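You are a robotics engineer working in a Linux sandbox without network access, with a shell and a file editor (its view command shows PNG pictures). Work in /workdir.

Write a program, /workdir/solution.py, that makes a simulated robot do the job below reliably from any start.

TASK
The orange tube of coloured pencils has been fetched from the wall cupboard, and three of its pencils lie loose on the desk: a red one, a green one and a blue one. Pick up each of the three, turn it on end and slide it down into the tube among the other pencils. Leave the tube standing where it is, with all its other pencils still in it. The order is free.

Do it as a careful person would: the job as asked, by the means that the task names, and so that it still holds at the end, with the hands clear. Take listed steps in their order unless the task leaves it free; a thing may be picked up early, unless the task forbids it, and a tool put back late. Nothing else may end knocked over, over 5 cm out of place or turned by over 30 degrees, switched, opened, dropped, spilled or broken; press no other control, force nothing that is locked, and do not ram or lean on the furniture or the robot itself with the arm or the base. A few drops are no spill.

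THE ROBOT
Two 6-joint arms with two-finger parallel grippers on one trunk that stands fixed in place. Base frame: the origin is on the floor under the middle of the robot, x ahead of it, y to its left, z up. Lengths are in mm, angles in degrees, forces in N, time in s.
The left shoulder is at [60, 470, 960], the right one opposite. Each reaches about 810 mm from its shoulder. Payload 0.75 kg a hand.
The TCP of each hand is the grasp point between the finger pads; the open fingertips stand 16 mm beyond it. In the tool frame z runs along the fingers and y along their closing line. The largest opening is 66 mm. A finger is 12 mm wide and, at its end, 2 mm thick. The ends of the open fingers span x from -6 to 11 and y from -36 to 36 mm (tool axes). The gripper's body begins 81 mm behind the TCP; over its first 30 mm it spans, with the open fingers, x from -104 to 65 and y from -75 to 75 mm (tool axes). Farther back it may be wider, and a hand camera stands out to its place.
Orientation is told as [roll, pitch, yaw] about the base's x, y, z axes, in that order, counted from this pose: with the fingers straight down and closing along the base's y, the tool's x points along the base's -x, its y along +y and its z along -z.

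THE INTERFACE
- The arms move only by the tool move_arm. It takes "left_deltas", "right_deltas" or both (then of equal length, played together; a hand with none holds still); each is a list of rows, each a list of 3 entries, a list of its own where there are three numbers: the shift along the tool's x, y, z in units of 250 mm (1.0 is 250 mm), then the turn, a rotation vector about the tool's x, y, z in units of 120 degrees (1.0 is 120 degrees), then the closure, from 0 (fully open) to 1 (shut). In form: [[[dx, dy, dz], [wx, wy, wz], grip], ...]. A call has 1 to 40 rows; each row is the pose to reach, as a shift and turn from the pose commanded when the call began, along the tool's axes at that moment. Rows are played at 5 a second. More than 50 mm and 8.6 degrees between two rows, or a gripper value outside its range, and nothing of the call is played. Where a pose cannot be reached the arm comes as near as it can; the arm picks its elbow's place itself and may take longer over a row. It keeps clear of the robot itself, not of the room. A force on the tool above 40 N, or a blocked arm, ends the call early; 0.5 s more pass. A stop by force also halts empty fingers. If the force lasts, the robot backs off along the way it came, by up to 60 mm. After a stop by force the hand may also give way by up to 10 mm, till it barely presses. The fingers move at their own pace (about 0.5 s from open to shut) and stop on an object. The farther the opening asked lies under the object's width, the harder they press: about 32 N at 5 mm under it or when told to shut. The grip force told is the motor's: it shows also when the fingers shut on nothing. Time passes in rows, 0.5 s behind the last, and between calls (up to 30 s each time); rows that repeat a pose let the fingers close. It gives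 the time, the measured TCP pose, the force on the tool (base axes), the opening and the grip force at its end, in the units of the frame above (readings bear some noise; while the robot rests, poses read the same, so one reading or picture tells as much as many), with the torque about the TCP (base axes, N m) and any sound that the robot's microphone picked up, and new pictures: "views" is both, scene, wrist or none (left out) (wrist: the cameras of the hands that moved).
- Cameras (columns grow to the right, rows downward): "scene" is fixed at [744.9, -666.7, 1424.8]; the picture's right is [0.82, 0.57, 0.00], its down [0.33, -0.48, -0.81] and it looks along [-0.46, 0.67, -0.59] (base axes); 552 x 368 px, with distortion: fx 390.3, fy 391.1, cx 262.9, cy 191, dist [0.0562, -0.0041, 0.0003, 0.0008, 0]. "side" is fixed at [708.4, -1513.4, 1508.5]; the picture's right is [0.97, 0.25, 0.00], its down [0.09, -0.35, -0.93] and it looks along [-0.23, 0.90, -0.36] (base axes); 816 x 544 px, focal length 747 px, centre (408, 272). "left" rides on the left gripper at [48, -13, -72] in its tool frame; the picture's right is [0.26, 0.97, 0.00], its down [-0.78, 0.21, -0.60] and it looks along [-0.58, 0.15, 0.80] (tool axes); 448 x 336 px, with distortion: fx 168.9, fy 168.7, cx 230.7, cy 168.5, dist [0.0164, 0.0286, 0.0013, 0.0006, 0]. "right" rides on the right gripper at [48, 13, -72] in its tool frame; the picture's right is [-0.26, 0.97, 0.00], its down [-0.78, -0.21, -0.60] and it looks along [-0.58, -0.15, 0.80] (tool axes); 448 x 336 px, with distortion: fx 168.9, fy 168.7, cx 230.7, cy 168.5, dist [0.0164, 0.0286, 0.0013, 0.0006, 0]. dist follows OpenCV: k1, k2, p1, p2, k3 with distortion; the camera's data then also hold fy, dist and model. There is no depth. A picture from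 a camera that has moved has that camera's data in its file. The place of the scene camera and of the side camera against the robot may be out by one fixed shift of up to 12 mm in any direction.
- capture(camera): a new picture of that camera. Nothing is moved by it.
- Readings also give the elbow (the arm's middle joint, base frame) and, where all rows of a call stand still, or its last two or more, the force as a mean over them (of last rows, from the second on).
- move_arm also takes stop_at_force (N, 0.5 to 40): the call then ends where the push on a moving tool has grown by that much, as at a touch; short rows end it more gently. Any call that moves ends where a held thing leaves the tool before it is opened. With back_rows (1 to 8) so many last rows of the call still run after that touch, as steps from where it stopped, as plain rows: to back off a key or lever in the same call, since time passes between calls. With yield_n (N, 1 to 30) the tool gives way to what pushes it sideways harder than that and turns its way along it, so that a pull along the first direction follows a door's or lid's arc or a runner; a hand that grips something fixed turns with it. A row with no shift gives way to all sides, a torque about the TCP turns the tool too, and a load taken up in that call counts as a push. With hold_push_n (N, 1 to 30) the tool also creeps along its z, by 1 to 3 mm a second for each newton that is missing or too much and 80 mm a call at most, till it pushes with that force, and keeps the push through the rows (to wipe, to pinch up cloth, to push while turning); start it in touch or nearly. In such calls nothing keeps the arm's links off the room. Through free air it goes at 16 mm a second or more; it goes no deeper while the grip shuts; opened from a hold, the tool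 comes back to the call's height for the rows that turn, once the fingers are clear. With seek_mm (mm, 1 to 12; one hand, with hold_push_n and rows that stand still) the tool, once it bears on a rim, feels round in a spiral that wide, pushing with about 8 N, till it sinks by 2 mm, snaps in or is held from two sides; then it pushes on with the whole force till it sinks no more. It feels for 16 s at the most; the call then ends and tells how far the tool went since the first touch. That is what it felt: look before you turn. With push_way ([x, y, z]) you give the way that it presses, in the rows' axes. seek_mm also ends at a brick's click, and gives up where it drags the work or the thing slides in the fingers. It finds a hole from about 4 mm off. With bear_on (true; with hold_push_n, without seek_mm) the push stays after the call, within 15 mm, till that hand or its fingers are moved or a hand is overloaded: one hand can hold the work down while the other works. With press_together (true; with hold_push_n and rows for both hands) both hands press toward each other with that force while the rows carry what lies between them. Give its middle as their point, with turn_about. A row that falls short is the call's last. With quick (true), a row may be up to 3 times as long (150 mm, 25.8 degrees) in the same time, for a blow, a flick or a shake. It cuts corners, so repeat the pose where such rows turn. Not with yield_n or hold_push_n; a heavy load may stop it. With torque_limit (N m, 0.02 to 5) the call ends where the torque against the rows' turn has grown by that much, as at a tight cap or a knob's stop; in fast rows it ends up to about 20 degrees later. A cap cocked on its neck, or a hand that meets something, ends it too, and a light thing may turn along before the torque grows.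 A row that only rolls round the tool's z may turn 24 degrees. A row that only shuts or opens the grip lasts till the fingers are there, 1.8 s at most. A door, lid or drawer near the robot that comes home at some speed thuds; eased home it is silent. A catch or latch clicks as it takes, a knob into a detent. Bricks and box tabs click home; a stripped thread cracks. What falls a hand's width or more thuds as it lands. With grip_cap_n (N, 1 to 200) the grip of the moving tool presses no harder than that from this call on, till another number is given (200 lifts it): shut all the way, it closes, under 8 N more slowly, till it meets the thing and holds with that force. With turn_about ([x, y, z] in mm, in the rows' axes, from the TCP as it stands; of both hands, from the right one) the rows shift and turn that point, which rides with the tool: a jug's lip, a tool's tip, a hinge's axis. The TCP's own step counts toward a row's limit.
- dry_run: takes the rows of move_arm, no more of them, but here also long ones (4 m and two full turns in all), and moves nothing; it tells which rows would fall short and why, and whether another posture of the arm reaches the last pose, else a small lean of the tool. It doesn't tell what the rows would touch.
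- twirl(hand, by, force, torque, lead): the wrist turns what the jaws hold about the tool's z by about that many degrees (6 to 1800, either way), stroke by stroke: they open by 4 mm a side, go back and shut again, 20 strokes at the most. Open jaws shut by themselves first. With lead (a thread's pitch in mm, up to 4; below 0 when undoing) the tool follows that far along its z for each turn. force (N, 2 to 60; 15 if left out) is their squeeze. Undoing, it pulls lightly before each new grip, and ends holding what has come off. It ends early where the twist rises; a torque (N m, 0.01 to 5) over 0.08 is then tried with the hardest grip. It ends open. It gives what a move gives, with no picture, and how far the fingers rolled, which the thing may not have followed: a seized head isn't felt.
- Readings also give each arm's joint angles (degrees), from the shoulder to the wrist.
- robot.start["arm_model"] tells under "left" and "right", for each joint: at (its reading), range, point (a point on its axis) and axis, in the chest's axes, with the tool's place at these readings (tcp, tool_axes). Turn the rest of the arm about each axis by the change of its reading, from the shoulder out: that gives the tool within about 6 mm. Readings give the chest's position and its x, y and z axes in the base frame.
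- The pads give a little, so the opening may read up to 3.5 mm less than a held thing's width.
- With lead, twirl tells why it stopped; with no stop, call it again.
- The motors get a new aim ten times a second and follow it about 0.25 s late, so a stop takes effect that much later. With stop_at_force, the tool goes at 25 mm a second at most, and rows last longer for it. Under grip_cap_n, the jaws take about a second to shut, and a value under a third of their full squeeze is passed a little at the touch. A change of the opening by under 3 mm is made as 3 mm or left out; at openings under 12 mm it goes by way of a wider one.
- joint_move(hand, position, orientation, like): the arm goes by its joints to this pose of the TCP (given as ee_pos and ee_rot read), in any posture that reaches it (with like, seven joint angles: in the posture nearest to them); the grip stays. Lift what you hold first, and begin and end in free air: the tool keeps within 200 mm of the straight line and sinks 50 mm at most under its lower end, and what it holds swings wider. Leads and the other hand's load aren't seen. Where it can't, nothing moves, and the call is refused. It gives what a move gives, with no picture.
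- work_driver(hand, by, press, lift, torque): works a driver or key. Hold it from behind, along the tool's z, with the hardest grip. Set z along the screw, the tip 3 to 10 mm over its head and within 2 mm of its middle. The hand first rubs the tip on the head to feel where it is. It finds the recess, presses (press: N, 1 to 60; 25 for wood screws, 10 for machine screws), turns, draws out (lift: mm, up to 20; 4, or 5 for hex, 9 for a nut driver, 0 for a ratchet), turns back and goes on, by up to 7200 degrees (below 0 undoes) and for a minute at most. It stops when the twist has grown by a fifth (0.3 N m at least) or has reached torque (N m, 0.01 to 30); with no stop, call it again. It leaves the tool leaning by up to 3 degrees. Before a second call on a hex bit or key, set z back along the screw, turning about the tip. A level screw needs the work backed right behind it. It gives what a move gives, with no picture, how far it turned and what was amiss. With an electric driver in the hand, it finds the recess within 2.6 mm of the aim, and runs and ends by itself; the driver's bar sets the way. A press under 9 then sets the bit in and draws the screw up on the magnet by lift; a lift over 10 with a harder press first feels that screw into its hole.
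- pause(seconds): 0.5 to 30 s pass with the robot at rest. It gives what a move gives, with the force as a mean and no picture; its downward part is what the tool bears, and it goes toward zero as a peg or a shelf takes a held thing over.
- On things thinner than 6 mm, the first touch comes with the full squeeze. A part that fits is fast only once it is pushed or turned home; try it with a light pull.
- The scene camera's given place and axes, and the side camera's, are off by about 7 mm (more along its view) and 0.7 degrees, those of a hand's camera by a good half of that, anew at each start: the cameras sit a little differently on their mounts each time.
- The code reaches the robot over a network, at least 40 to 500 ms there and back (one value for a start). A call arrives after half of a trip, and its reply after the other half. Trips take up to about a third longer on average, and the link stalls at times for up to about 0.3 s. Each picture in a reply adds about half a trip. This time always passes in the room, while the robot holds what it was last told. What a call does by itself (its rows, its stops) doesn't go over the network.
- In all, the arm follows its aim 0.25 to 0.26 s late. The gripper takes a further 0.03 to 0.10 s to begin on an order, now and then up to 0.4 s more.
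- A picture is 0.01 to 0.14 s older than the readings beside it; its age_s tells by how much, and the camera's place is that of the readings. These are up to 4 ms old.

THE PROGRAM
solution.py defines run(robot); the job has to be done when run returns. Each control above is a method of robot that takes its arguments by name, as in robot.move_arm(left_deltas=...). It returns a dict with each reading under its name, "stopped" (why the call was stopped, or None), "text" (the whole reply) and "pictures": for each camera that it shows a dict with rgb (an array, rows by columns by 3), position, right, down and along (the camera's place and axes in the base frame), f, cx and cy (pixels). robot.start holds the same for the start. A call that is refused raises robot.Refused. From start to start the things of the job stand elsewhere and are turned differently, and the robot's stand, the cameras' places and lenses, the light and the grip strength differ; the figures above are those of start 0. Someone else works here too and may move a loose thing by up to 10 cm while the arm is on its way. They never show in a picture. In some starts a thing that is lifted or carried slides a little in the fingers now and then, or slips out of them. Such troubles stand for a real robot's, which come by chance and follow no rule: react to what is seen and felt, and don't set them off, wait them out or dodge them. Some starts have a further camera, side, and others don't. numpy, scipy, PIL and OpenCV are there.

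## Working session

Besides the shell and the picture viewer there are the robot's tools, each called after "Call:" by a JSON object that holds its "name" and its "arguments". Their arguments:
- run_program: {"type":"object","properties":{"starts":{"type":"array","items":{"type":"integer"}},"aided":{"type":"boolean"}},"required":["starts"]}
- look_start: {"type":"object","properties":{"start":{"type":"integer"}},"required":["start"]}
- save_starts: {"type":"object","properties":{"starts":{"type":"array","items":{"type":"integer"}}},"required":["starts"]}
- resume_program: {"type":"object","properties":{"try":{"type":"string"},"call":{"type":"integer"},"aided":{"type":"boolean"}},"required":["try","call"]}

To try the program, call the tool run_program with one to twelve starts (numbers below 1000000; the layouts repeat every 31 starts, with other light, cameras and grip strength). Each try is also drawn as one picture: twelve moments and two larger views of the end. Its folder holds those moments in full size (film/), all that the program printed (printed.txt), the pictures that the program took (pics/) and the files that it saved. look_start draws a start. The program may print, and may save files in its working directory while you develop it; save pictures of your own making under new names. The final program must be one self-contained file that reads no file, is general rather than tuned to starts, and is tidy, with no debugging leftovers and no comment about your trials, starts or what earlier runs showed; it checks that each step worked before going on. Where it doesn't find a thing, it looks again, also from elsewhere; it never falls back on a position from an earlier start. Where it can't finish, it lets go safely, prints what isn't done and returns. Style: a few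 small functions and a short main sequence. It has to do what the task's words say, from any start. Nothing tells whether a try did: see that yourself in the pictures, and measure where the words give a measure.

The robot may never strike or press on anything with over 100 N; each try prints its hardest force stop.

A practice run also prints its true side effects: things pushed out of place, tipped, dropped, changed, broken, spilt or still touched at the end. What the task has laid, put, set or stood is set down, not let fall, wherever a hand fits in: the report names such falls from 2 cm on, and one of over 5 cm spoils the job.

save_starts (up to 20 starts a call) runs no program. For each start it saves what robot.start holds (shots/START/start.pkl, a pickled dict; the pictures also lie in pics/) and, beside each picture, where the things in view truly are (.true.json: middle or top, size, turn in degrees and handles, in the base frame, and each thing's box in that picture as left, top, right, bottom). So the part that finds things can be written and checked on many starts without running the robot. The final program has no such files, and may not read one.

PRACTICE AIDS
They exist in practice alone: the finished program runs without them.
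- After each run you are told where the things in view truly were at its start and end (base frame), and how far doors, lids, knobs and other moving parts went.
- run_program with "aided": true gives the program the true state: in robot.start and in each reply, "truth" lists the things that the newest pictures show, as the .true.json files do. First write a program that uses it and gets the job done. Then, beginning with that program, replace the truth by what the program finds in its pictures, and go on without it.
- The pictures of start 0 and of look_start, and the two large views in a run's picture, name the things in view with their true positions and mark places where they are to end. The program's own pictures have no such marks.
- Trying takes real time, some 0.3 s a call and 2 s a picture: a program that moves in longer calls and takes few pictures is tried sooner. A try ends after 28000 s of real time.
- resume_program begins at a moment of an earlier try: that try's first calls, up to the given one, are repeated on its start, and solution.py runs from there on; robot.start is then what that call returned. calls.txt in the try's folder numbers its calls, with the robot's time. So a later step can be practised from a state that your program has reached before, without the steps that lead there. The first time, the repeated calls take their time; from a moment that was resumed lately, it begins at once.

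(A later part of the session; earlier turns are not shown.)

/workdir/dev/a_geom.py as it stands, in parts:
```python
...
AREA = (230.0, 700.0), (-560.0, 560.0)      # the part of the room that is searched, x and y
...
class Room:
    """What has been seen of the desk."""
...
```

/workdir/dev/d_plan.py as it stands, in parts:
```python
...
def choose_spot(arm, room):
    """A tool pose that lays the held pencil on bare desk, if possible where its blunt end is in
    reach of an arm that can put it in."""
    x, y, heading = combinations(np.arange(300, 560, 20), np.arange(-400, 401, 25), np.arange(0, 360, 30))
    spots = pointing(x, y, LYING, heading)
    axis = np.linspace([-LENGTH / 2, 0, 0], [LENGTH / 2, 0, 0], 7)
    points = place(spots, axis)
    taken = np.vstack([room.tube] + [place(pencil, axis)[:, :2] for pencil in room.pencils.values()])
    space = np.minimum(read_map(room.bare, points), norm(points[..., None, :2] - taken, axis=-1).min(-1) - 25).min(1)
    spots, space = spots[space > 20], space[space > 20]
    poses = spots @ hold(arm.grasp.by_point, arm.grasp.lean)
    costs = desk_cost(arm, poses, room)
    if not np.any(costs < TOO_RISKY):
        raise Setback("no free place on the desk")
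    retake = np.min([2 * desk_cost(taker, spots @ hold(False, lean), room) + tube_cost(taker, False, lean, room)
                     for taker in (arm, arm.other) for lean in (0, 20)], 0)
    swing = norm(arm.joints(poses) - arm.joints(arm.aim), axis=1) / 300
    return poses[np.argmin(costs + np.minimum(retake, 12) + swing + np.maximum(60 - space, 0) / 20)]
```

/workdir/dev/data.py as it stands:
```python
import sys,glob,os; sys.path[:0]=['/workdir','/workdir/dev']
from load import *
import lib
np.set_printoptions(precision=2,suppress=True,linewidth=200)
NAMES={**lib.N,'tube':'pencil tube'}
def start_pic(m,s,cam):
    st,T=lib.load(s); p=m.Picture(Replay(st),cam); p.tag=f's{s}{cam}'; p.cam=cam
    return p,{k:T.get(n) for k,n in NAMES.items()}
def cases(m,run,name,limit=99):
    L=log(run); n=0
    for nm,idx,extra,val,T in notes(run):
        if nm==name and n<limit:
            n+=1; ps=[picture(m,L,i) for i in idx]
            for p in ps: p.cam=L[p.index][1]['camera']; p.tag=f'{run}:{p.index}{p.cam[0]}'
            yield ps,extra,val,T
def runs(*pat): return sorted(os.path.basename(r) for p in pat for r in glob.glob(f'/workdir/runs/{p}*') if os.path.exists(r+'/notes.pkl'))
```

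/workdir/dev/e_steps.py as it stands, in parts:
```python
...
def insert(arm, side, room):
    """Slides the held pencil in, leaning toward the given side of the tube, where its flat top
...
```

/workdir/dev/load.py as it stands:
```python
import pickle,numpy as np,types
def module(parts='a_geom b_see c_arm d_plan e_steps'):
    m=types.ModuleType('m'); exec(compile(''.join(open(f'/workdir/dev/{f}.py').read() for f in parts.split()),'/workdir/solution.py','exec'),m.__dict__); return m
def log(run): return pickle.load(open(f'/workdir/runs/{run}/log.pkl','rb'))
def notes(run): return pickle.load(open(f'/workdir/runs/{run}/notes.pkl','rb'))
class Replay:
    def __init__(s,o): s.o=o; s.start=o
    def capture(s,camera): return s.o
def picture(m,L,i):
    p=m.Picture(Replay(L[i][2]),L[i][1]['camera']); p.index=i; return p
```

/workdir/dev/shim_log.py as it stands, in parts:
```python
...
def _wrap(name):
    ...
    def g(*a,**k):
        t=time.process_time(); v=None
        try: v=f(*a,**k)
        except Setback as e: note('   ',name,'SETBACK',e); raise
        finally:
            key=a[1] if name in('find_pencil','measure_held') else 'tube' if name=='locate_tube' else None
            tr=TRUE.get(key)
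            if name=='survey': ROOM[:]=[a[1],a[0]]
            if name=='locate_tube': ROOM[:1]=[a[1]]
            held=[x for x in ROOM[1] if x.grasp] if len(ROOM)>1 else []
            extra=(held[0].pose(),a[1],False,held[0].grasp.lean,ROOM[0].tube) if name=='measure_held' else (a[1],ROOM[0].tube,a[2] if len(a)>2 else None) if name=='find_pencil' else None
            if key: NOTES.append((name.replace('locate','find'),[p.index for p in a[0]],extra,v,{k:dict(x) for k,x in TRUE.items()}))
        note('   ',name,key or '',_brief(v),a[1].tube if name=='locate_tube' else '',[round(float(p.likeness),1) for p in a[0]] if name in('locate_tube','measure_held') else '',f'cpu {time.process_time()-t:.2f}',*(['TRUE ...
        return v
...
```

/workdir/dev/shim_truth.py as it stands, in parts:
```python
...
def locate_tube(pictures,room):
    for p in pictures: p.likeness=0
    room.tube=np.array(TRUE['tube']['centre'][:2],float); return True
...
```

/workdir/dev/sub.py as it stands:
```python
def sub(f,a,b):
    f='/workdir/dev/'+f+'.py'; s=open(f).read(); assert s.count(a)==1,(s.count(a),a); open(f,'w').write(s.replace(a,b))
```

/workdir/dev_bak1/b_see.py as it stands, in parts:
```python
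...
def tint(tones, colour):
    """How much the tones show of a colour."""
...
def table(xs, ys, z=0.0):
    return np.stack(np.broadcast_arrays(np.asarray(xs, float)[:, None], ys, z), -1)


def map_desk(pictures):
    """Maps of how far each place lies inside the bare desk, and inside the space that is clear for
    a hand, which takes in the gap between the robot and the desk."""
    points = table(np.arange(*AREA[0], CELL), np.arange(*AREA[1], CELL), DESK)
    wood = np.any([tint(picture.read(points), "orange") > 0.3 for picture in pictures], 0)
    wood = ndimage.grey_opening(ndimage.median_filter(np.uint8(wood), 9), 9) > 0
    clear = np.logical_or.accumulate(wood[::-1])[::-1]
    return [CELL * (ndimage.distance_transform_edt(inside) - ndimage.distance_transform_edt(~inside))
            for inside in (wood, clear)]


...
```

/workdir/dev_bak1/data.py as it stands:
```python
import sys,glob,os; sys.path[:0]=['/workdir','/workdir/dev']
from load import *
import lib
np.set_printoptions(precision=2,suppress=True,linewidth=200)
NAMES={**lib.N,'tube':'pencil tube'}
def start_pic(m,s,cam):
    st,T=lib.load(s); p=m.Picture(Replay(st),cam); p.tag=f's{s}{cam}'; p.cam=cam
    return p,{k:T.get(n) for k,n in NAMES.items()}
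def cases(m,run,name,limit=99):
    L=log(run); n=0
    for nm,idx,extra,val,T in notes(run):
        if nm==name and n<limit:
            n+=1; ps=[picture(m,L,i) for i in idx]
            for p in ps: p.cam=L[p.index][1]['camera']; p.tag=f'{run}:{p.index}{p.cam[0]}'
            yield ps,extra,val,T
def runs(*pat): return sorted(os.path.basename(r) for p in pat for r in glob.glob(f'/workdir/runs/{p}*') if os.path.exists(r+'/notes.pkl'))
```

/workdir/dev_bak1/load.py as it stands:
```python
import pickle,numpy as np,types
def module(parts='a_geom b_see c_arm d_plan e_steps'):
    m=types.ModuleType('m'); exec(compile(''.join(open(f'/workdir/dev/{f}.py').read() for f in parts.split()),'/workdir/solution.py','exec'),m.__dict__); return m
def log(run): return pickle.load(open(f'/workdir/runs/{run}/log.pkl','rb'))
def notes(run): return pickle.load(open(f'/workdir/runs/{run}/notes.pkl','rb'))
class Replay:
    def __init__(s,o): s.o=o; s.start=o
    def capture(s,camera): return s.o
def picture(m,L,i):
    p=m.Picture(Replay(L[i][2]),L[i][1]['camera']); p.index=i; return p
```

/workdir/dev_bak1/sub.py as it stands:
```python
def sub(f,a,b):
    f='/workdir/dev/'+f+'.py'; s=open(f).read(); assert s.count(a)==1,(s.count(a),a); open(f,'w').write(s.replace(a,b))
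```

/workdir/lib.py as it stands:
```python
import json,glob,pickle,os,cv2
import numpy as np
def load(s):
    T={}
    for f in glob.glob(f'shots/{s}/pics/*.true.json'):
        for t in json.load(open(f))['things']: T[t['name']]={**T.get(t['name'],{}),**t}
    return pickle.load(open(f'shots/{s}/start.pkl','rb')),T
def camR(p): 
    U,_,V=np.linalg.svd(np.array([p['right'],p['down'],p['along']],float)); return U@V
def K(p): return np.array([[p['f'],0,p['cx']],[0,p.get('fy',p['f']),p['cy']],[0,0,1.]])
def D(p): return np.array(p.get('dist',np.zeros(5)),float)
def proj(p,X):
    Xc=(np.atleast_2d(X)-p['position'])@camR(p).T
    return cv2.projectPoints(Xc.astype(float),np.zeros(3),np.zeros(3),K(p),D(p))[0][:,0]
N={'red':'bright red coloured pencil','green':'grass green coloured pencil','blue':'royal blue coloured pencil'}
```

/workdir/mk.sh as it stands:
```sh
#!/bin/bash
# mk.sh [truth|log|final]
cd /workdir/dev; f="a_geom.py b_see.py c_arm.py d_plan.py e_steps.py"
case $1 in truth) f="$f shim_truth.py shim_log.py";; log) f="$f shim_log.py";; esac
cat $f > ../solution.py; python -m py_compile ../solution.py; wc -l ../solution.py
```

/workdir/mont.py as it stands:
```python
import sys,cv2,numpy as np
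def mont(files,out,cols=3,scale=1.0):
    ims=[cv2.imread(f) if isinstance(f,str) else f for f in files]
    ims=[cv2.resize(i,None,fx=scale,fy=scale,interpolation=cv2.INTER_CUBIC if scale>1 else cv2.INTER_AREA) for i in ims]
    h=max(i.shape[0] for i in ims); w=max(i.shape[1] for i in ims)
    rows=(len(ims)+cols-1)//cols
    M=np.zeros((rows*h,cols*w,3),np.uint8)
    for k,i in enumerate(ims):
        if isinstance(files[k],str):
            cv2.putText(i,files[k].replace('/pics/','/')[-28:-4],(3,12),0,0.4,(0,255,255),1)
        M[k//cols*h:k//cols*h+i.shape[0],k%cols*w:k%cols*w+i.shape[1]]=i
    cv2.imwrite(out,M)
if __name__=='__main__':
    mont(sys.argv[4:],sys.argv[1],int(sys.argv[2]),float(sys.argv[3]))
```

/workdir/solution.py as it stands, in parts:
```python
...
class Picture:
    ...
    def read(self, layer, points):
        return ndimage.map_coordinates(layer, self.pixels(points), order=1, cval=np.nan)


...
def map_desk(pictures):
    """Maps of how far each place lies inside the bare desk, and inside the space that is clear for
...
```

```bash
cd /workdir && sed -i "s/float(p.likeness)/float(getattr(p,'likeness',0))/" dev/shim_log.py && cat > fk.sh <<'E'
#!/bin/bash
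seq 0 30 | OMP_NUM_THREADS=1 xargs -P 2 -n 1 python dev/fake.py 2>&1 | grep -v 'not done: \[\]' | sort -n | uniq -c | cut -c6-220 | head -50
E
chmod +x fk.sh; python dev/fake.py 0 2>&1 | tail -5 && time ./fk.sh
```

```text
not done: []
0 sim 257 pics 54 cpu 1.4 0.5 right blue 20 | 0.5 left red 10 | 5.5 right green pt=True 10 | 0.5 right green 10 |
 1 0 sim 257 pics 54 cpu 1.9 0.5 right blue 20 | 0.5 left red 10 | 5.5 right green pt=True 10 | 0.5 right green 10 |
17 <string>:376: UserWarning: Gimbal lock detected. Setting third angle to zero since it is not possible to uniquely determine all angles.
 1 1 sim 178 pics 48 cpu 1.6 0.1 right blue 10 | 0.1 left red 10 | 3.5 right green 0 |
 1 2 sim 177 pics 48 cpu 1.6 0.1 left red 20 | 0.1 right blue 10 | 0.8 right green 0 |
 1 3 sim 256 pics 60 cpu 2.2 0.6 left red 30 | 4.1 right blue 20 | 0.5 left blue 30 | 5.6 right green pt=True 0 | 0.3 left green 20 |
 1 4 sim 210 pics 54 cpu 1.9 1.1 left red 38 | 1.9 right blue 0 | 5.6 right green pt=True 10 | 0.3 left green 20 |
 1 5 sim 214 pics 54 cpu 1.8 0.3 left red 20 | 1.8 right blue 0 | 5.5 right green pt=True 10 | 0.5 left green 20 |
 1 6 sim 203 pics 54 cpu 1.5 0.1 right blue 10 | 0.1 left red 10 | 5.6 right green pt=True 10 | 0.2 right green 10 |
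 1 7 sim 212 pics 54 cpu 1.8 0.3 right blue 10 | 0.3 left red 10 | 5.6 right green pt=True 10 | 0.3 right green 10 |
 1 8 sim 258 pics 60 cpu 2.3 1.7 left red 38 | 4.1 right blue 20 | 0.5 left blue 30 | 5.6 right green pt=True 0 | 0.3 left green 20 |
 1 9 sim 213 pics 54 cpu 1.8 0.4 right blue 20 | 0.4 left red 10 | 5.6 right green pt=True 10 | 0.4 right green 10 |
 1 10 sim 208 pics 54 cpu 1.9 0.1 left red 10 | 0.1 right blue 10 | 5.5 right green pt=True 10 | 0.2 right green 0 |
 1 11 sim 177 pics 48 cpu 1.5 0.2 left red 20 | 0.1 right blue 10 | 1.0 right green 0 |
 1 12 sim 204 pics 54 cpu 1.9 0.1 right blue 10 | 0.1 left red 10 | 5.5 right green pt=True 10 | 0.2 right green 10 |
 1 13 sim 210 pics 54 cpu 1.9 0.2 right blue 10 | 0.2 left red 10 | 5.6 right green pt=True 10 | 0.3 right green 10 |
 1 14 sim 207 pics 54 cpu 1.9 0.1 right blue 10 | 0.1 left red 10 | 5.6 right green pt=True 10 | 0.1 right green 10 |
 1 15 sim 206 pics 54 cpu 1.8 0.2 right blue 20 | 0.2 left red 20 | 5.6 right green pt=True 10 | 0.3 right green 10 |
 1 16 sim 206 pics 54 cpu 1.8 0.1 left red 20 | 0.1 right blue 10 | 5.5 right green pt=True 10 | 0.2 right green 0 |
 1 17 sim 209 pics 54 cpu 1.9 0.3 left red 20 | 0.3 right blue 10 | 5.5 right green pt=True 10 | 0.3 right green 20 |
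 1 18 sim 209 pics 54 cpu 1.5 0.2 left red 20 | 0.2 right blue 10 | 5.5 right green pt=True 10 | 0.3 right green 0 |
 1 19 sim 215 pics 54 cpu 1.8 0.3 left red 20 | 1.7 right blue 0 | 5.6 right green pt=True 10 | 0.4 left green 20 |
 1 20 sim 206 pics 54 cpu 1.3 0.1 left red 20 | 0.1 right blue 10 | 5.5 right green pt=True 10 | 0.2 right green 0 |
 1 21 sim 207 pics 54 cpu 1.8 0.0 right blue 10 | 0.1 left red 10 | 5.5 right green pt=True 10 | 0.1 right green 0 |
 1 22 sim 188 pics 48 cpu 1.1 0.0 right blue 10 | 0.0 left red 10 | 1.0 right green 0 |
 1 23 sim 176 pics 48 cpu 1.6 0.0 right blue 10 | 0.1 left red 10 | 5.1 right green 0 |
 1 24 sim 207 pics 54 cpu 1.4 0.0 right blue 10 | 0.0 left red 10 | 5.6 right green pt=True 10 | 0.2 right green 0 |
 1 25 sim 214 pics 54 cpu 1.9 0.3 left red 20 | 0.4 right blue 10 | 5.6 right green pt=True 20 | 0.4 right green 0 |
 1 26 sim 208 pics 54 cpu 1.3 0.1 left red 10 | 0.1 right blue 10 | 5.5 right green pt=True 10 | 0.2 right green 0 |
 1 27 sim 207 pics 54 cpu 1.3 0.1 right blue 10 | 0.1 left red 10 | 5.6 right green pt=True 10 | 0.3 right green 0 |
 1 28 sim 242 pics 60 cpu 2.2 0.5 left red 30 | 4.1 right blue 20 | 0.5 left blue 20 | 5.5 right green pt=True 10 | 0.3 left green 20 |
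 1 29 sim 210 pics 54 cpu 1.3 0.2 left red 20 | 0.3 right blue 10 | 5.5 right green pt=True 10 | 0.4 right green 10 |
 1 30 sim 226 pics 60 cpu 1.5 1.8 left red 38 | 4.1 right blue 10 | 0.4 left blue 30 | 5.5 right green pt=True 10 | 0.3 left green 20 |
real	0m34.161s
user	1m0.201s
sys	0m5.581s
```

```bash
cd /workdir && python - <<'E'
import sys; sys.path.insert(0,'/workdir/dev')
from sub import sub
sub('d_plan','4 + by_point) +','2.5 + by_point) +')
E
sed -i "s/grep -v 'not done: \\\\\[\\\\\]'/grep -v -e 'not done: \\\\[\\\\]' -e Gimbal/" fk.sh; cat fk.sh; cat > dev/t_map.py <<'E'
from data import *
import cv2
from mont import mont
m=module(); ims=[]
for r in runs(*sys.argv[1:]):
    for ps,e,v,T in cases(m,r,'find_tube',1):
        room=m.Room(); m.locate_tube(ps,room); bare,clear=m.map_desk(ps)
        print(r,room.tube-T['tube']['centre'][:2])
        P=m.table(np.arange(*m.AREA[0],5.),np.arange(*m.AREA[1],5.),750)
        im=np.uint8(np.clip(np.nan_to_num(np.exp(np.fmax(ps[1].read(P),ps[2].read(P)))*1.5),0,255))[...,::-1]
        im=cv2.resize(im[::-1,::-1],None,fx=2,fy=2)
        for M,c in ((clear,(255,0,0)),(bare,(0,255,0))):
            cs,_=cv2.findContours(cv2.resize(np.uint8(M>0)[::-1,::-1],None,fx=2,fy=2,interpolation=0),cv2.RETR_LIST,1); cv2.drawContours(im,cs,-1,c,1)
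        ims.append(im)
mont(ims,'/workdir/v/a.png',2,1.0)
E
cd dev && python t_map.py 009; cd ..; ./mk.sh log
```

```text
#!/bin/bash
seq 0 30 | OMP_NUM_THREADS=1 xargs -P 2 -n 1 python dev/fake.py 2>&1 | grep -v -e 'not done: \[\]' -e Gimbal | sort -n | uniq -c | cut -c6-220 | head -50
009_start2 [ 5.17 -5.83]
009_start23 [-3.69  2.58]
009_start5 [  8.07 -12.27]
009_start8 [-14.27  -2.96]
823 ../solution.py
```

View /workdir/v/a.png

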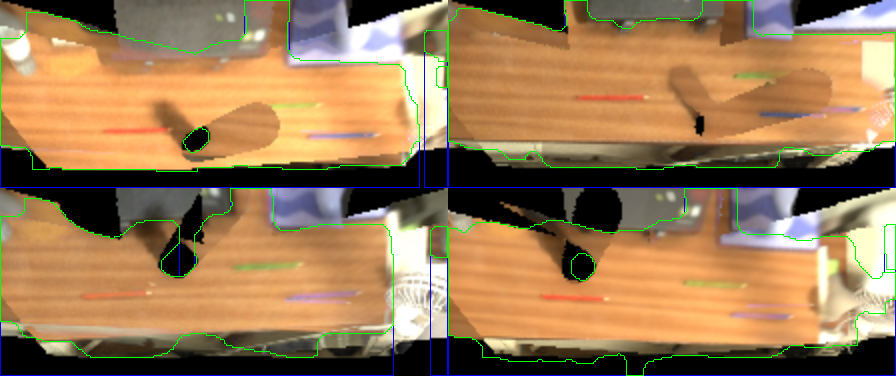

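```bash
cd /workdir && cat > dev/t_map2.py <<'E'
from data import *
import cv2
from mont import mont
m=module(); ims=[]
for r in runs(*sys.argv[1:]):
    for ps,e,v,T in cases(m,r,'find_tube',1):
        room=m.Room(); m.locate_tube(ps,room)
        P=m.table(np.arange(*m.AREA[0],3.),np.arange(*m.AREA[1],3.),750)
        d=np.subtract(T['red']['centre'],[435,215,0]); Q=P-d
        true=(Q[...,0]>335)&(Q[...,1]>-445)
        for p in ps:
            t=p.read(P); o=m.tint(t,'orange')
            print(p.tag,np.nanpercentile(o[(Q[...,0]>370)&(Q[...,0]<550)&(abs(Q[...,1])<380)],[5,25,50,95]))
            im=np.uint8(np.clip(np.nan_to_num(np.exp(t)*1.3),0,255))[::-1,::-1,::-1].copy()
            for M,c in ((true,(255,0,0)),(o>.3,(0,255,0))):
                cs,_=cv2.findContours(np.uint8(M)[::-1,::-1].copy(),cv2.RETR_LIST,1); cv2.drawContours(im,cs,-1,c,1)
            ims.append(im)
mont(ims,'/workdir/v/a.png',3,1.0)
E
cd dev && python t_map2.py 009
```

```text
009_start2:3s [0.06 0.19 0.31 0.52]
009_start2:4l [0.45 0.53 0.54 0.59]
009_start2:5r [0.39 0.5  0.52 0.58]
009_start23:3s [0.14 0.29 0.39 0.54]
009_start23:4l [0.45 0.5  0.52 0.57]
009_start23:5r [0.43 0.52 0.54 0.6 ]
009_start5:3s [0.08 0.21 0.32 0.44]
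009_start5:4l [0.36 0.45 0.46 0.5 ]
009_start5:5r [0.41 0.46 0.48 0.53]
009_start8:3s [0.28 0.41 0.48 0.58]
009_start8:4l [0.26 0.52 0.54 0.57]
009_start8:5r [0.51 0.55 0.57 0.62]
```

View /workdir/v/a.png

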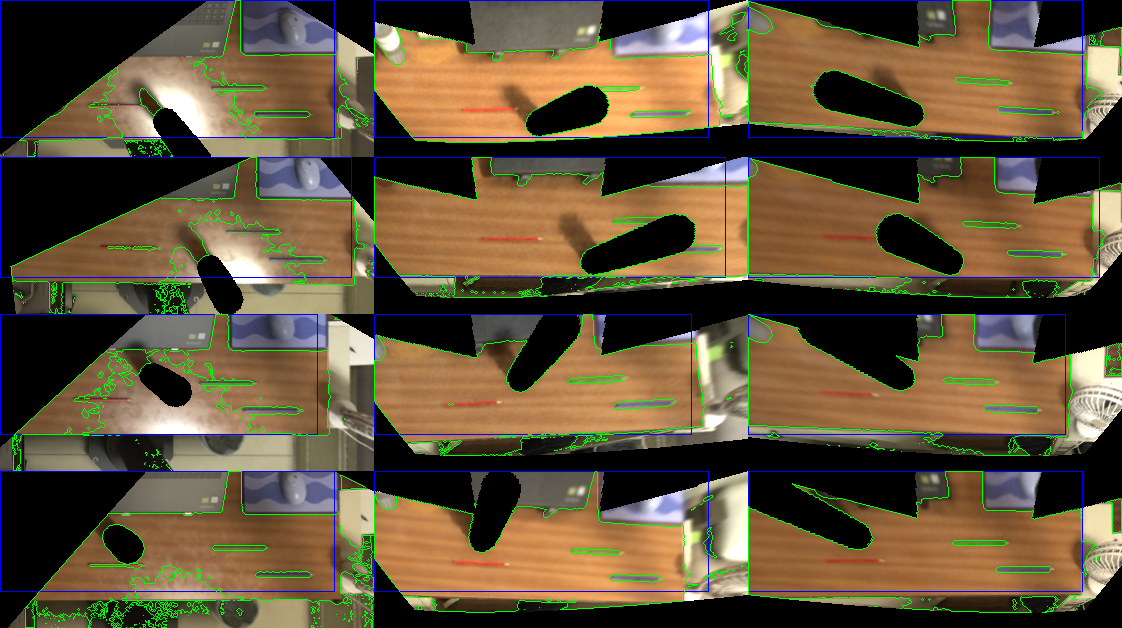

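```bash
cd /workdir && python - <<'E'
import sys; sys.path.insert(0,'/workdir/dev')
from sub import sub
sub('b_see','''    wood = np.any([tint(picture.read(points), "orange") > 0.3 for picture in pictures], 0)
''','''    tints = np.array([tint(picture.read(points), "orange") for picture in pictures])
    nearest = np.where(np.isnan(tints), np.inf, [norm(points - p.position, axis=-1) for p in pictures]).argmin(0)
    wood = np.choose(nearest, tints - np.nanpercentile(tints, 65, (1, 2), keepdims=True)) > -0.13
''')
sub('e_steps','''    room.bare, room.clear = map_desk(pictures)
''','''    if len(free) == 2:
        room.bare, room.clear = map_desk(pictures)
''')
E
cd dev && python t_map.py 009; cd ..; ./mk.sh log
```

```text
009_start2 [ 5.17 -5.83]
009_start23 [-3.69  2.58]
009_start5 [  8.07 -12.27]
009_start8 [-14.27  -2.96]
826 ../solution.py
```

View /workdir/v/a.png

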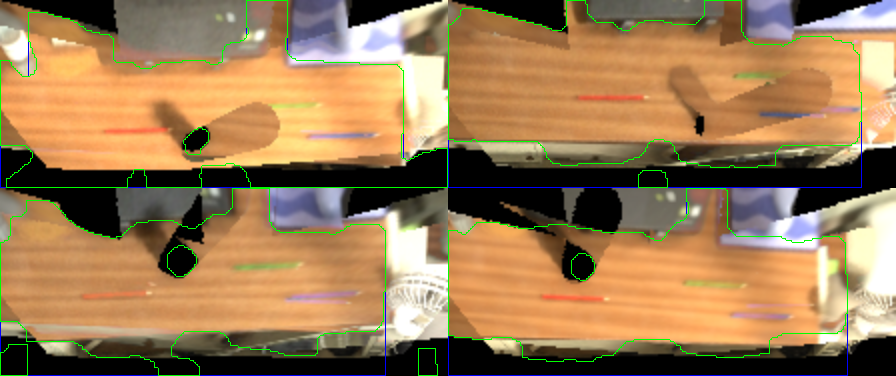

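```bash
cd /workdir && python - <<'E'
import sys; sys.path.insert(0,'/workdir/dev')
from sub import sub
sub('b_see','''np.array([tint(picture.read(points), "orange") for picture in pictures])''','''np.array([picture.read(points) @ [1, -1, 0] for picture in pictures])''')
sub('b_see','''np.nanpercentile(tints, 65, (1, 2), keepdims=True)) > -0.13''','''np.nanpercentile(tints, 85, (1, 2), keepdims=True)) > -0.17''')
E
cd dev && python t_map.py 009; cd ..; ./mk.sh log
```

```text
009_start2 [ 5.17 -5.83]
009_start23 [-3.69  2.58]
009_start5 [  8.07 -12.27]
009_start8 [-14.27  -2.96]
826 ../solution.py
```

View /workdir/v/a.png

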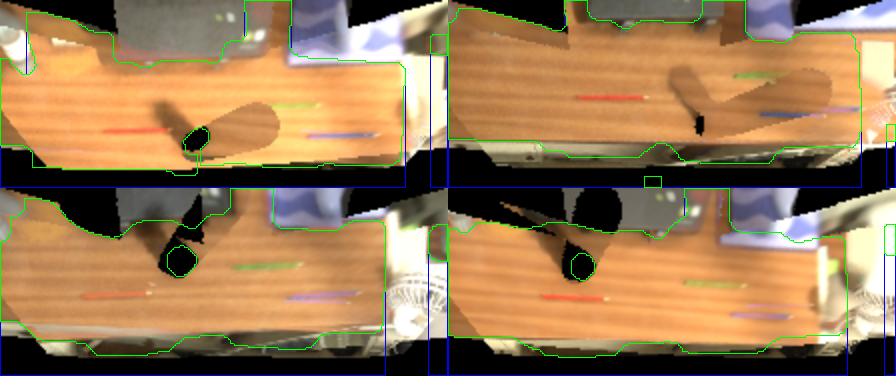

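```bash
cd /workdir && python - <<'E'
import sys; sys.path.insert(0,'/workdir/dev')
from sub import sub
s=open('dev/b_see.py').read()
a=s.index('    tints = np.array([picture.read'); b=s.index('    wood = ndimage.grey_opening')
s=s[:a]+'''    marks = np.array([p.read(points) @ [[1, 1], [-1, 0], [0, 0]] for p in pictures])   # redness, brightness
    woods = (marks > np.nanpercentile(marks, 85, (1, 2), keepdims=True) - [0.17, 0.8]).all(-1)
    distances = np.where(np.isnan(marks[..., 0]), np.inf, [norm(points - p.position, axis=-1) for p in pictures])
    wood = np.choose(distances.argmin(0), woods)
'''+s[b:]
open('dev/b_see.py','w').write(s)
sub('d_plan','spots, space = spots[space > 20], space[space > 20]','spots, space = spots[space > 30], space[space > 30]')
sub('d_plan','np.maximum(60 - space, 0) / 20','np.maximum(80 - space, 0) / 20')
E
cd dev && python t_map.py 009; cd ..; ./mk.sh log
```

```text
009_start2 [ 5.17 -5.83]
009_start23 [-3.69  2.58]
009_start5 [  8.07 -12.27]
009_start8 [-14.27  -2.96]
827 ../solution.py
```

View /workdir/v/a.png

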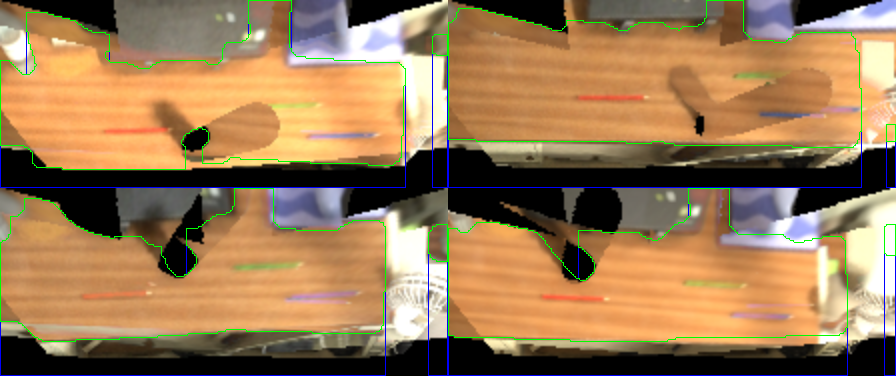

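Call:
{"name": "run_program", "arguments": {"starts": [0,2,4,5,8,23], "aided": true}}

```text
start 0: the program ran to its end; ended at 1396 s after 671 calls; force stops 0; side effects: pencil is still touched; picture: runs/012_start0/film.png
truly, at the start (base frame, mm): bright red coloured pencil middle [435.0, 215.0, 753.0], turned 90.0 degrees; pencil tube middle [532.0, -1.0, 833.0], turned 119.0 degrees; grass green coloured pencil middle [485.0, -154.0, 753.0], turned 90.0 degrees; royal blue coloured pencil middle [405.0, -285.0, 753.0], turned 90.0 degrees; mint coloured pencil middle [542.0, 5.0, 841.0], turned 29.0 degrees
truly, at the end (base frame, mm): bright red coloured pencil middle [538.0, 7.0, 841.0], turned -72.0 degrees; pencil tube middle [532.0, -1.0, 833.0], turned 119.0 degrees; grass green coloured pencil middle [546.0, -16.0, 1096.0], turned -47.0 degrees; royal blue coloured pencil middle [527.0, -7.0, 841.0], turned 103.0 degrees; dark brown coloured pencil middle [522.0, -20.0, 841.0], turned -117.0 degrees; black coloured pencil middle [530.0, -22.0, 840.0], turned -95.0 degrees; grey coloured pencil middle [539.0, -21.0, 841.0], turned -72.0 degrees; ochre coloured pencil middle [531.0, -14.0, 842.0], turned -106.0 degrees; light pink coloured pencil middle [516.0, -15.0, 839.0], turned -140.0 degrees; dark purple coloured pencil middle [512.0, -8.0, 840.0], turned -162.0 degrees; white coloured pencil middle [546.0, -17.0, 840.0], turned -51.0 degrees; magenta coloured pencil middle [541.0, -11.0, 840.0], turned -84.0 degrees; lilac coloured pencil middle [521.0, 2.0, 841.0], turned 164.0 degrees; dark red coloured pencil middle [551.0, -11.0, 839.0], turned -27.0 degrees; light brown coloured pencil middle [546.0, -3.0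, 839.0], turned -15.0 degrees; sky blue coloured pencil middle [553.0, -3.0, 841.0], turned -5.0 degrees
truly, parts that move: bear charm turns from 0 (shut) to 70 (open) degrees: -0 at the start, -0 to -0 on the way, -0 at the end; lamp head turns from 0 (shut) to 60 (open) degrees: 0 at the start, 0 to 0 on the way, 0 at the end; fan rotor turns from 0 (shut) to 360 (open) degrees: -0 at the start, -0 to -0 on the way, -0 at the end; left mouse button slides from 0 (shut) to 1 (open) mm: -0 at the start, -0 to -0 on the way, -0 at the end; fan button slides from 0 (shut) to 2 (open) mm: -0 at the start, -0 to -0 on the way, -0 at the end; phone stand plate turns from 0 (shut) to 50 (open) degrees: -0 at the start, -0 to -0 on the way, -0 at the end; laptop power button slides from 0 (shut) to 2 (open) mm: -0 at the start, -0 to -0 on the way, -0 at the end; laptop lid turns from 0 (shut) to 114 (open) degrees: 114 at the start, 114 to 114 on the way, 114 at the end
the red pencil does not go in
the red pencil does not go in
the green pencil does not go in
the green pencil does not go in
the green pencil does not go in
the green pencil does not go in
the left arm was stopped on its way
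not done: ['green']

start 2: the program ran to its end; ended at 275 s after 161 calls; force stops 0; side effects: none; picture: runs/012_start2/film.png
truly, at the start (base frame, mm): bright red coloured pencil middle [385.0, 215.0, 753.0], turned 90.0 degrees; pencil tube middle [332.0, 71.0, 833.0], turned -151.0 degrees; grass green coloured pencil middle [435.0, -154.0, 753.0], turned 90.0 degrees; royal blue coloured pencil middle [355.0, -285.0, 753.0], turned 90.0 degrees; bright orange coloured pencil middle [311.0, 73.0, 840.0], turned 176.0 degrees; beige coloured pencil middle [318.0, 87.0, 841.0], turned 131.0 degrees; lemon yellow coloured pencil middle [312.0, 64.0, 839.0], turned -162.0 degrees; dark green coloured pencil middle [321.0, 74.0, 840.0], turned 165.0 degrees; mint coloured pencil middle [326.0, 81.0, 841.0], turned 120.0 degrees; lilac coloured pencil middle [329.0, 60.0, 841.0], turned -105.0 degrees; teal coloured pencil middle [322.0, 52.0, 840.0], turned -117.0 degrees; navy blue coloured pencil middle [322.0, 65.0, 839.0], turned -150.0 degrees; lime green coloured pencil middle [325.0, 91.0, 840.0], turned 108.0 degrees; sky blue coloured pencil middle [334.0, 92.0, 841.0], turned 86.0 degrees; ochre coloured pencil middle [343.0, 68.0, 841.0], turned -15.0 degrees; dark purple coloured pencil middle [339.0, 51.0, 840.0], turned -72.0 degrees
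truly, at the end (base frame, mm): bright red coloured pencil middle [346.0, 75.0, 841.0], turned -101.0 degrees; pencil tube middle [332.0, 71.0, 833.0], turned -150.0 degrees; grass green coloured pencil middle [330.0, 69.0, 841.0], turned 109.0 degrees; royal blue coloured pencil middle [340.0, 71.0, 841.0], turned 108.0 degrees; lid middle [320.0, 685.0, 1161.0], turned 0.0 degrees; beige coloured pencil middle [318.0, 87.0, 841.0], turned 131.0 degrees; fan rotor middle [324.0, -522.0, 838.0], turned to -0.0 degrees (shut 0.0, open 360.0); lamp head middle [660.0, 446.0, 1206.0], turned to 0.0 degrees (shut 0.0, open 60.0); mint coloured pencil middle [326.0, 81.0, 841.0], turned 120.0 degrees; glue bottle middle [320.0, 685.0, 1108.0], turned 0.0 degrees; dark green coloured pencil middle [319.0, 75.0, 840.0], turned 166.0 degrees; bright orange coloured pencil middle [311.0, 73.0, 840.0], turned 176.0 degrees; ochre coloured pencil middle [344.0, 65.0, 842.0], turned -14.0 degrees; navy blue coloured pencil middle [322.0, 65.0, 839.0], turned -150.0 degrees; lemon yellow coloured pencil middle [312.0, 64.0, 839.0], turned -162.0 degrees; lilac coloured pencil middle [329.0, 60.0, 841.0], turned -105.0 degrees
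truly, parts that move: lamp head turns from 0 (shut) to 60 (open) degrees: 0 at the start, 0 to 0 on the way, 0 at the end; fan rotor turns from 0 (shut) to 360 (open) degrees: -0 at the start, -0 to -0 on the way, -0 at the end; enter key slides from 0 (shut) to 3 (open) mm: -0 at the start, -0 to -0 on the way, -0 at the end; desk drawer slides from 0 (shut) to 320 (open) mm: 0 at the start, 0 to 0 on the way, 0 at the end; left mouse button slides from 0 (shut) to 1 (open) mm: -0 at the start, -0 to -0 on the way, -0 at the end; laptop power button slides from 0 (shut) to 2 (open) mm: -0 at the start, -0 to -0 on the way, -0 at the end; phone stand plate turns from 0 (shut) to 50 (open) degrees: -0 at the start, -0 to -0 on the way, -0 at the end
the tube is not where it was
not done: []

start 4: the program ran to its end; ended at 430 s after 258 calls; force stops 0; side effects: none; picture: runs/012_start4/film.png
truly, at the start (base frame, mm): bright red coloured pencil middle [435.0, 215.0, 753.0], turned 90.0 degrees; pencil tube middle [359.0, 208.0, 833.0], turned 172.0 degrees; grass green coloured pencil middle [485.0, -154.0, 753.0], turned 90.0 degrees; royal blue coloured pencil middle [405.0, -285.0, 753.0], turned 90.0 degrees; teal coloured pencil middle [340.0, 199.0, 840.0], turned -155.0 degrees; dark purple coloured pencil middle [352.0, 188.0, 840.0], turned -110.0 degrees; lilac coloured pencil middle [350.0, 201.0, 841.0], turned -143.0 degrees; light pink coloured pencil middle [360.0, 187.0, 839.0], turned -87.0 degrees; peach coloured pencil middle [357.0, 196.0, 840.0], turned -98.0 degrees; lemon yellow coloured pencil middle [339.0, 215.0, 839.0], turned 160.0 degrees; dark brown coloured pencil middle [368.0, 189.0, 841.0],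 turned -65.0 degrees; navy blue coloured pencil middle [347.0, 210.0, 839.0], turned 172.0 degrees; ochre coloured pencil middle [366.0, 199.0, 841.0], turned -53.0 degrees; bright orange coloured pencil middle [343.0, 222.0, 840.0], turned 138.0 degrees; dark green coloured pencil middle [352.0, 217.0, 840.0], turned 127.0 degrees; black coloured pencil middle [375.0, 194.0, 840.0], turned -42.0 degrees
truly, at the end (base frame, mm): bright red coloured pencil middle [356.0, 219.0, 841.0], turned -142.0 degrees; pencil tube middle [359.0, 208.0, 833.0], turned 171.0 degrees; grass green coloured pencil middle [354.0, 210.0, 841.0], turned 115.0 degrees; royal blue coloured pencil middle [368.0, 201.0, 841.0], turned 112.0 degrees; mint coloured pencil middle [364.0, 221.0, 841.0], turned 77.0 degrees; lilac coloured pencil middle [349.0, 201.0, 841.0], turned -144.0 degrees; teal coloured pencil middle [340.0, 199.0, 840.0], turned -155.0 degrees; peach coloured pencil middle [361.0, 203.0, 840.0], turned -104.0 degrees; ochre coloured pencil middle [362.0, 192.0, 841.0], turned -59.0 degrees; dark purple coloured pencil middle [351.0, 188.0, 840.0], turned -113.0 degrees; black coloured pencil middle [375.0, 193.0, 840.0], turned -42.0 degrees; lid middle [370.0, 685.0, 1161.0], turned 0.0 degrees; bear charm middle [369.0, 519.0, 1479.0], turned to -0.0 degrees (shut 0.0, open 70.0); glue bottle middle [370.0, 685.0, 1108.0], turned 0.0 degrees; fan rotor middle [374.0, -522.0, 838.0], turned to -0.0 degrees (shut 0.0, open 360.0); desk fan middle [377.0, -522.0, 809.0], turned -90.0 degrees
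truly, parts that move: enter key slides from 0 (shut) to 3 (open) mm: -0 at the start, -0 to -0 on the way, -0 at the end; desk drawer slides from 0 (shut) to 320 (open) mm: 0 at the start, 0 to 0 on the way, 0 at the end; fan rotor turns from 0 (shut) to 360 (open) degrees: -0 at the start, -0 to -0 on the way, -0 at the end; lamp head turns from 0 (shut) to 60 (open) degrees: 0 at the start, 0 to 0 on the way, 0 at the end; bear charm turns from 0 (shut) to 70 (open) degrees: -0 at the start, -0 to -0 on the way, -0 at the end; laptop lid turns from 0 (shut) to 114 (open) degrees: 114 at the start, 114 to 114 on the way, 114 at the end; left mouse button slides from 0 (shut) to 1 (open) mm: -0 at the start, -0 to -0 on the way, -0 at the end
the blue pencil does not go in
the blue pencil does not go in
not done: []

start 5: the program ran to its end; ended at 222 s after 135 calls; force stops 0; side effects: pencil is still touched; picture: runs/012_start5/film.png
truly, at the start (base frame, mm): bright red coloured pencil middle [435.0, 265.0, 753.0], turned 90.0 degrees; pencil tube middle [505.0, 119.0, 833.0], turned -58.0 degrees; grass green coloured pencil middle [485.0, -104.0, 753.0], turned 90.0 degrees; royal blue coloured pencil middle [405.0, -235.0, 753.0], turned 90.0 degrees; sky blue coloured pencil middle [484.0, 119.0, 841.0], turned 179.0 degrees; lime green coloured pencil middle [485.0, 111.0, 840.0], turned -159.0 degrees; beige coloured pencil middle [490.0, 104.0, 841.0], turned -136.0 degrees; mint coloured pencil middle [495.0, 113.0, 841.0], turned -147.0 degrees; grey coloured pencil middle [497.0, 139.0, 841.0], turned 111.0 degrees; magenta coloured pencil middle [499.0, 129.0, 840.0], turned 123.0 degrees; dark green coloured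 pencil middle [502.0, 107.0, 840.0], turned -102.0 degrees; bright orange coloured pencil middle [504.0, 98.0, 840.0], turned -91.0 degrees; ochre coloured pencil middle [508.0, 130.0, 841.0], turned 78.0 degrees; lemon yellow coloured pencil middle [513.0, 99.0, 839.0], turned -69.0 degrees; lilac coloured pencil middle [517.0, 116.0, 841.0], turned -12.0 degrees; peach coloured pencil middle [515.0, 125.0, 840.0], turned 33.0 degrees
truly, at the end (base frame, mm): bright red coloured pencil middle [508.0, 142.0, 1036.0], turned -67.0 degrees; pencil tube middle [505.0, 119.0, 833.0], turned -58.0 degrees; grass green coloured pencil middle [485.0, -104.0, 753.0], turned 90.0 degrees; royal blue coloured pencil middle [405.0, -235.0, 753.0], turned 90.0 degrees; lilac coloured pencil middle [517.0, 116.0, 841.0], turned -12.0 degrees; sky blue coloured pencil middle [484.0, 119.0, 841.0], turned 179.0 degrees; mint coloured pencil middle [495.0, 113.0, 841.0], turned -147.0 degrees; dark green coloured pencil middle [502.0, 107.0, 840.0], turned -102.0 degrees; teal coloured pencil middle [524.0, 110.0, 840.0], turned -24.0 degrees; bright orange coloured pencil middle [504.0, 98.0, 840.0], turned -91.0 degrees; lemon yellow coloured pencil middle [513.0, 99.0, 839.0], turned -69.0 degrees; fan rotor middle [374.0, -472.0, 838.0], turned to -0.0 degrees (shut 0.0, open 360.0); desk fan middle [377.0, -472.0, 809.0], turned -90.0 degrees; laptop lid middle [832.0, 158.0, 991.0], turned to 114.0 degrees (shut 0.0, open 114.0); laptop middle [711.0, 158.0, 821.0], turned -90.0 degrees; laptop stand middle [705.0, 158.0, 797.0], turned -90.0 degrees
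truly, parts that move: fan rotor turns from 0 (shut) to 360 (open) degrees: -0 at the start, -0 to -0 on the way, -0 at the end; laptop lid turns from 0 (shut) to 114 (open) degrees: 114 at the start, 114 to 114 on the way, 114 at the end; laptop power button slides from 0 (shut) to 2 (open) mm: -0 at the start, -0 to -0 on the way, -0 at the end; lamp head turns from 0 (shut) to 60 (open) degrees: 0 at the start, 0 to 0 on the way, 0 at the end; left mouse button slides from 0 (shut) to 1 (open) mm: -0 at the start, -0 to -0 on the way, -0 at the end
the tube is not under the hand
the red pencil is not seen over the tube
the red pencil is not seen over the tube
the tube is not seen standing on the desk
the tube is not seen standing on the desk
the tube is not seen standing on the desk
the tube is not seen standing on the desk
the tube is not seen standing on the desk
the tube is not seen standing on the desk
the tube is not seen standing on the desk
not done: ['red', 'green', 'blue']

start 8: the program ran to its end; ended at 355 s after 193 calls; force stops 0; side effects: pencil is still touched; pencil does not stay where it was left; picture: runs/012_start8/film.png
truly, at the start (base frame, mm): bright red coloured pencil middle [435.0, 215.0, 753.0], turned 90.0 degrees; pencil tube middle [514.0, 223.0, 833.0], turned -66.0 degrees; grass green coloured pencil middle [485.0, -154.0, 753.0], turned 90.0 degrees; royal blue coloured pencil middle [405.0, -285.0, 753.0], turned 90.0 degrees; beige coloured pencil middle [497.0, 211.0, 841.0], turned -144.0 degrees; lime green coloured pencil middle [493.0, 218.0, 840.0], turned -167.0 degrees; sky blue coloured pencil middle [493.0, 226.0, 841.0], turned 171.0 degrees; mint coloured pencil middle [503.0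, 218.0, 841.0], turned -155.0 degrees; bright orange coloured pencil middle [511.0, 202.0, 840.0], turned -99.0 degrees; dark green coloured pencil middle [510.0, 212.0, 840.0], turned -110.0 degrees; light brown coloured pencil middle [503.0, 227.0, 839.0], turned 160.0 degrees; white coloured pencil middle [502.0, 240.0, 840.0], turned 126.0 degrees; lemon yellow coloured pencil middle [519.0, 202.0, 839.0], turned -77.0 degrees; magenta coloured pencil middle [509.0, 234.0, 840.0], turned 115.0 degrees; navy blue coloured pencil middle [519.0, 212.0, 839.0], turned -65.0 degrees; grey coloured pencil middle [509.0, 244.0, 841.0], turned 103.0 degrees
truly, at the end (base frame, mm): bright red coloured pencil middle [515.0, 218.0, 841.0], turned -65.0 degrees; pencil tube middle [514.0, 223.0, 833.0], turned -65.0 degrees; grass green coloured pencil middle [485.0, -154.0, 753.0], turned 90.0 degrees; royal blue coloured pencil middle [534.0, 212.0, 1083.0], turned -132.0 degrees; beige coloured pencil middle [497.0, 211.0, 841.0], turned -144.0 degrees; lime green coloured pencil middle [494.0, 218.0, 840.0], turned -167.0 degrees; sky blue coloured pencil middle [493.0, 226.0, 841.0], turned 171.0 degrees; mint coloured pencil middle [503.0, 218.0, 841.0], turned -155.0 degrees; bright orange coloured pencil middle [511.0, 202.0, 840.0], turned -99.0 degrees; dark red coloured pencil middle [496.0, 234.0, 839.0], turned 148.0 degrees; dark green coloured pencil middle [509.0, 212.0, 840.0], turned -110.0 degrees; light brown coloured pencil middle [503.0, 227.0, 839.0], turned 160.0 degrees; white coloured pencil middle [502.0, 240.0, 840.0], turned 126.0 degrees; lemon yellow coloured pencil middle [519.0, 202.0, 839.0], turned -77.0 degrees; navy blue coloured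 pencil middle [518.0, 210.0, 839.0], turned -65.0 degrees; grey coloured pencil middle [509.0, 244.0, 841.0], turned 103.0 degrees
truly, parts that move: fan rotor turns from 0 (shut) to 360 (open) degrees: -0 at the start, -0 to -0 on the way, -0 at the end; lamp head turns from 0 (shut) to 60 (open) degrees: 0 at the start, 0 to 0 on the way, 0 at the end; laptop lid turns from 0 (shut) to 114 (open) degrees: 114 at the start, 114 to 114 on the way, 114 at the end; enter key slides from 0 (shut) to 3 (open) mm: -0 at the start, -0 to -0 on the way, -0 at the end; laptop power button slides from 0 (shut) to 2 (open) mm: -0 at the start, -0 to -0 on the way, -0 at the end; left mouse button slides from 0 (shut) to 1 (open) mm: -0 at the start, -0 to -0 on the way, -0 at the end
the left arm was stopped on its way
the left arm was stopped on its way
the left arm was stopped on its way
the red pencil is not seen over the tube
the left arm was stopped on its way
the left arm was stopped on its way
the left arm was stopped on its way
the left arm was stopped on its way
not done: ['green', 'blue']

start 23: the program ran to its end; ended at 256 s after 148 calls; force stops 0; side effects: none; picture: runs/012_start23/film.png
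truly, at the start (base frame, mm): bright red coloured pencil middle [435.0, 165.0, 753.0], turned 90.0 degrees; pencil tube middle [376.0, -70.0, 833.0], turned -140.0 degrees; grass green coloured pencil middle [485.0, -204.0, 753.0], turned 90.0 degrees; royal blue coloured pencil middle [405.0, -335.0, 753.0], turned 90.0 degrees; beige coloured pencil middle [359.0, -57.0, 841.0], turned 142.0 degrees; lime green coloured pencil middle [366.0, -51.0, 840.0], turned 119.0 degrees; sky blue coloured pencil middle [374.0, -49.0, 841.0], turned 97.0 degrees; mint coloured pencil middle [368.0, -61.0, 841.0], turned 130.0 degrees; bright orange coloured pencil middle [355.0, -72.0, 840.0], turned -173.0 degrees; dark red coloured pencil middle [382.0, -50.0, 839.0], turned 74.0 degrees; dark green coloured pencil middle [364.0, -69.0, 840.0], turned 175.0 degrees; light brown coloured pencil middle [377.0, -58.0, 839.0], turned 85.0 degrees; white coloured pencil middle [389.0, -53.0, 840.0], turned 52.0 degrees; magenta coloured pencil middle [385.0, -62.0, 840.0], turned 40.0 degrees; lemon yellow coloured pencil middle [357.0, -80.0, 839.0], turned -151.0 degrees; grey coloured pencil middle [395.0, -60.0, 841.0], turned 29.0 degrees
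truly, at the end (base frame, mm): bright red coloured pencil middle [389.0, -71.0, 841.0], turned -110.0 degrees; pencil tube middle [376.0, -70.0, 833.0], turned -140.0 degrees; grass green coloured pencil middle [370.0, -64.0, 841.0], turned 128.0 degrees; royal blue coloured pencil middle [380.0, -66.0, 841.0], turned 128.0 degrees; lid middle [370.0, 635.0, 1161.0], turned 0.0 degrees; glue bottle middle [370.0, 635.0, 1108.0], turned 0.0 degrees; snack pouch middle [458.0, 637.0, 1128.0], turned 0.0 degrees; peach coloured pencil middle [372.0, -87.0, 840.0], turned -39.0 degrees; dark purple coloured pencil middle [386.0, -89.0, 840.0], turned -60.0 degrees; lemon yellow coloured pencil middle [357.0, -81.0, 839.0], turned -153.0 degrees; teal coloured pencil middle [365.0, -81.0, 839.0], turned -121.0 degrees; ochre coloured pencil middle [377.0, -81.0, 841.0], turned 10.0 degrees; lilac coloured pencil middle [374.0, -73.0, 841.0], turned -98.0 degrees; bright orange coloured pencil middle [355.0, -67.0, 840.0], turned 180.0 degrees; dark brown coloured pencil middle [396.0, -76.0, 841.0], turned -16.0 degrees; beige coloured pencil middle [359.0, -56.0, 841.0], turned 141.0 degrees
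truly, parts that move: enter key slides from 0 (shut) to 3 (open) mm: -0 at the start, -0 to -0 on the way, -0 at the end; left mouse button slides from 0 (shut) to 1 (open) mm: -0 at the start, -0 to -0 on the way, -0 at the end; fan rotor turns from 0 (shut) to 360 (open) degrees: -0 at the start, -0 to -0 on the way, -0 at the end; lamp head turns from 0 (shut) to 60 (open) degrees: 0 at the start, 0 to 0 on the way, 0 at the end; laptop lid turns from 0 (shut) to 114 (open) degrees: 114 at the start, 114 to 114 on the way, 114 at the end; laptop power button slides from 0 (shut) to 2 (open) mm: -0 at the start, -0 to -0 on the way, -0 at the end
the red pencil is not seen over the tube
not done: []
```

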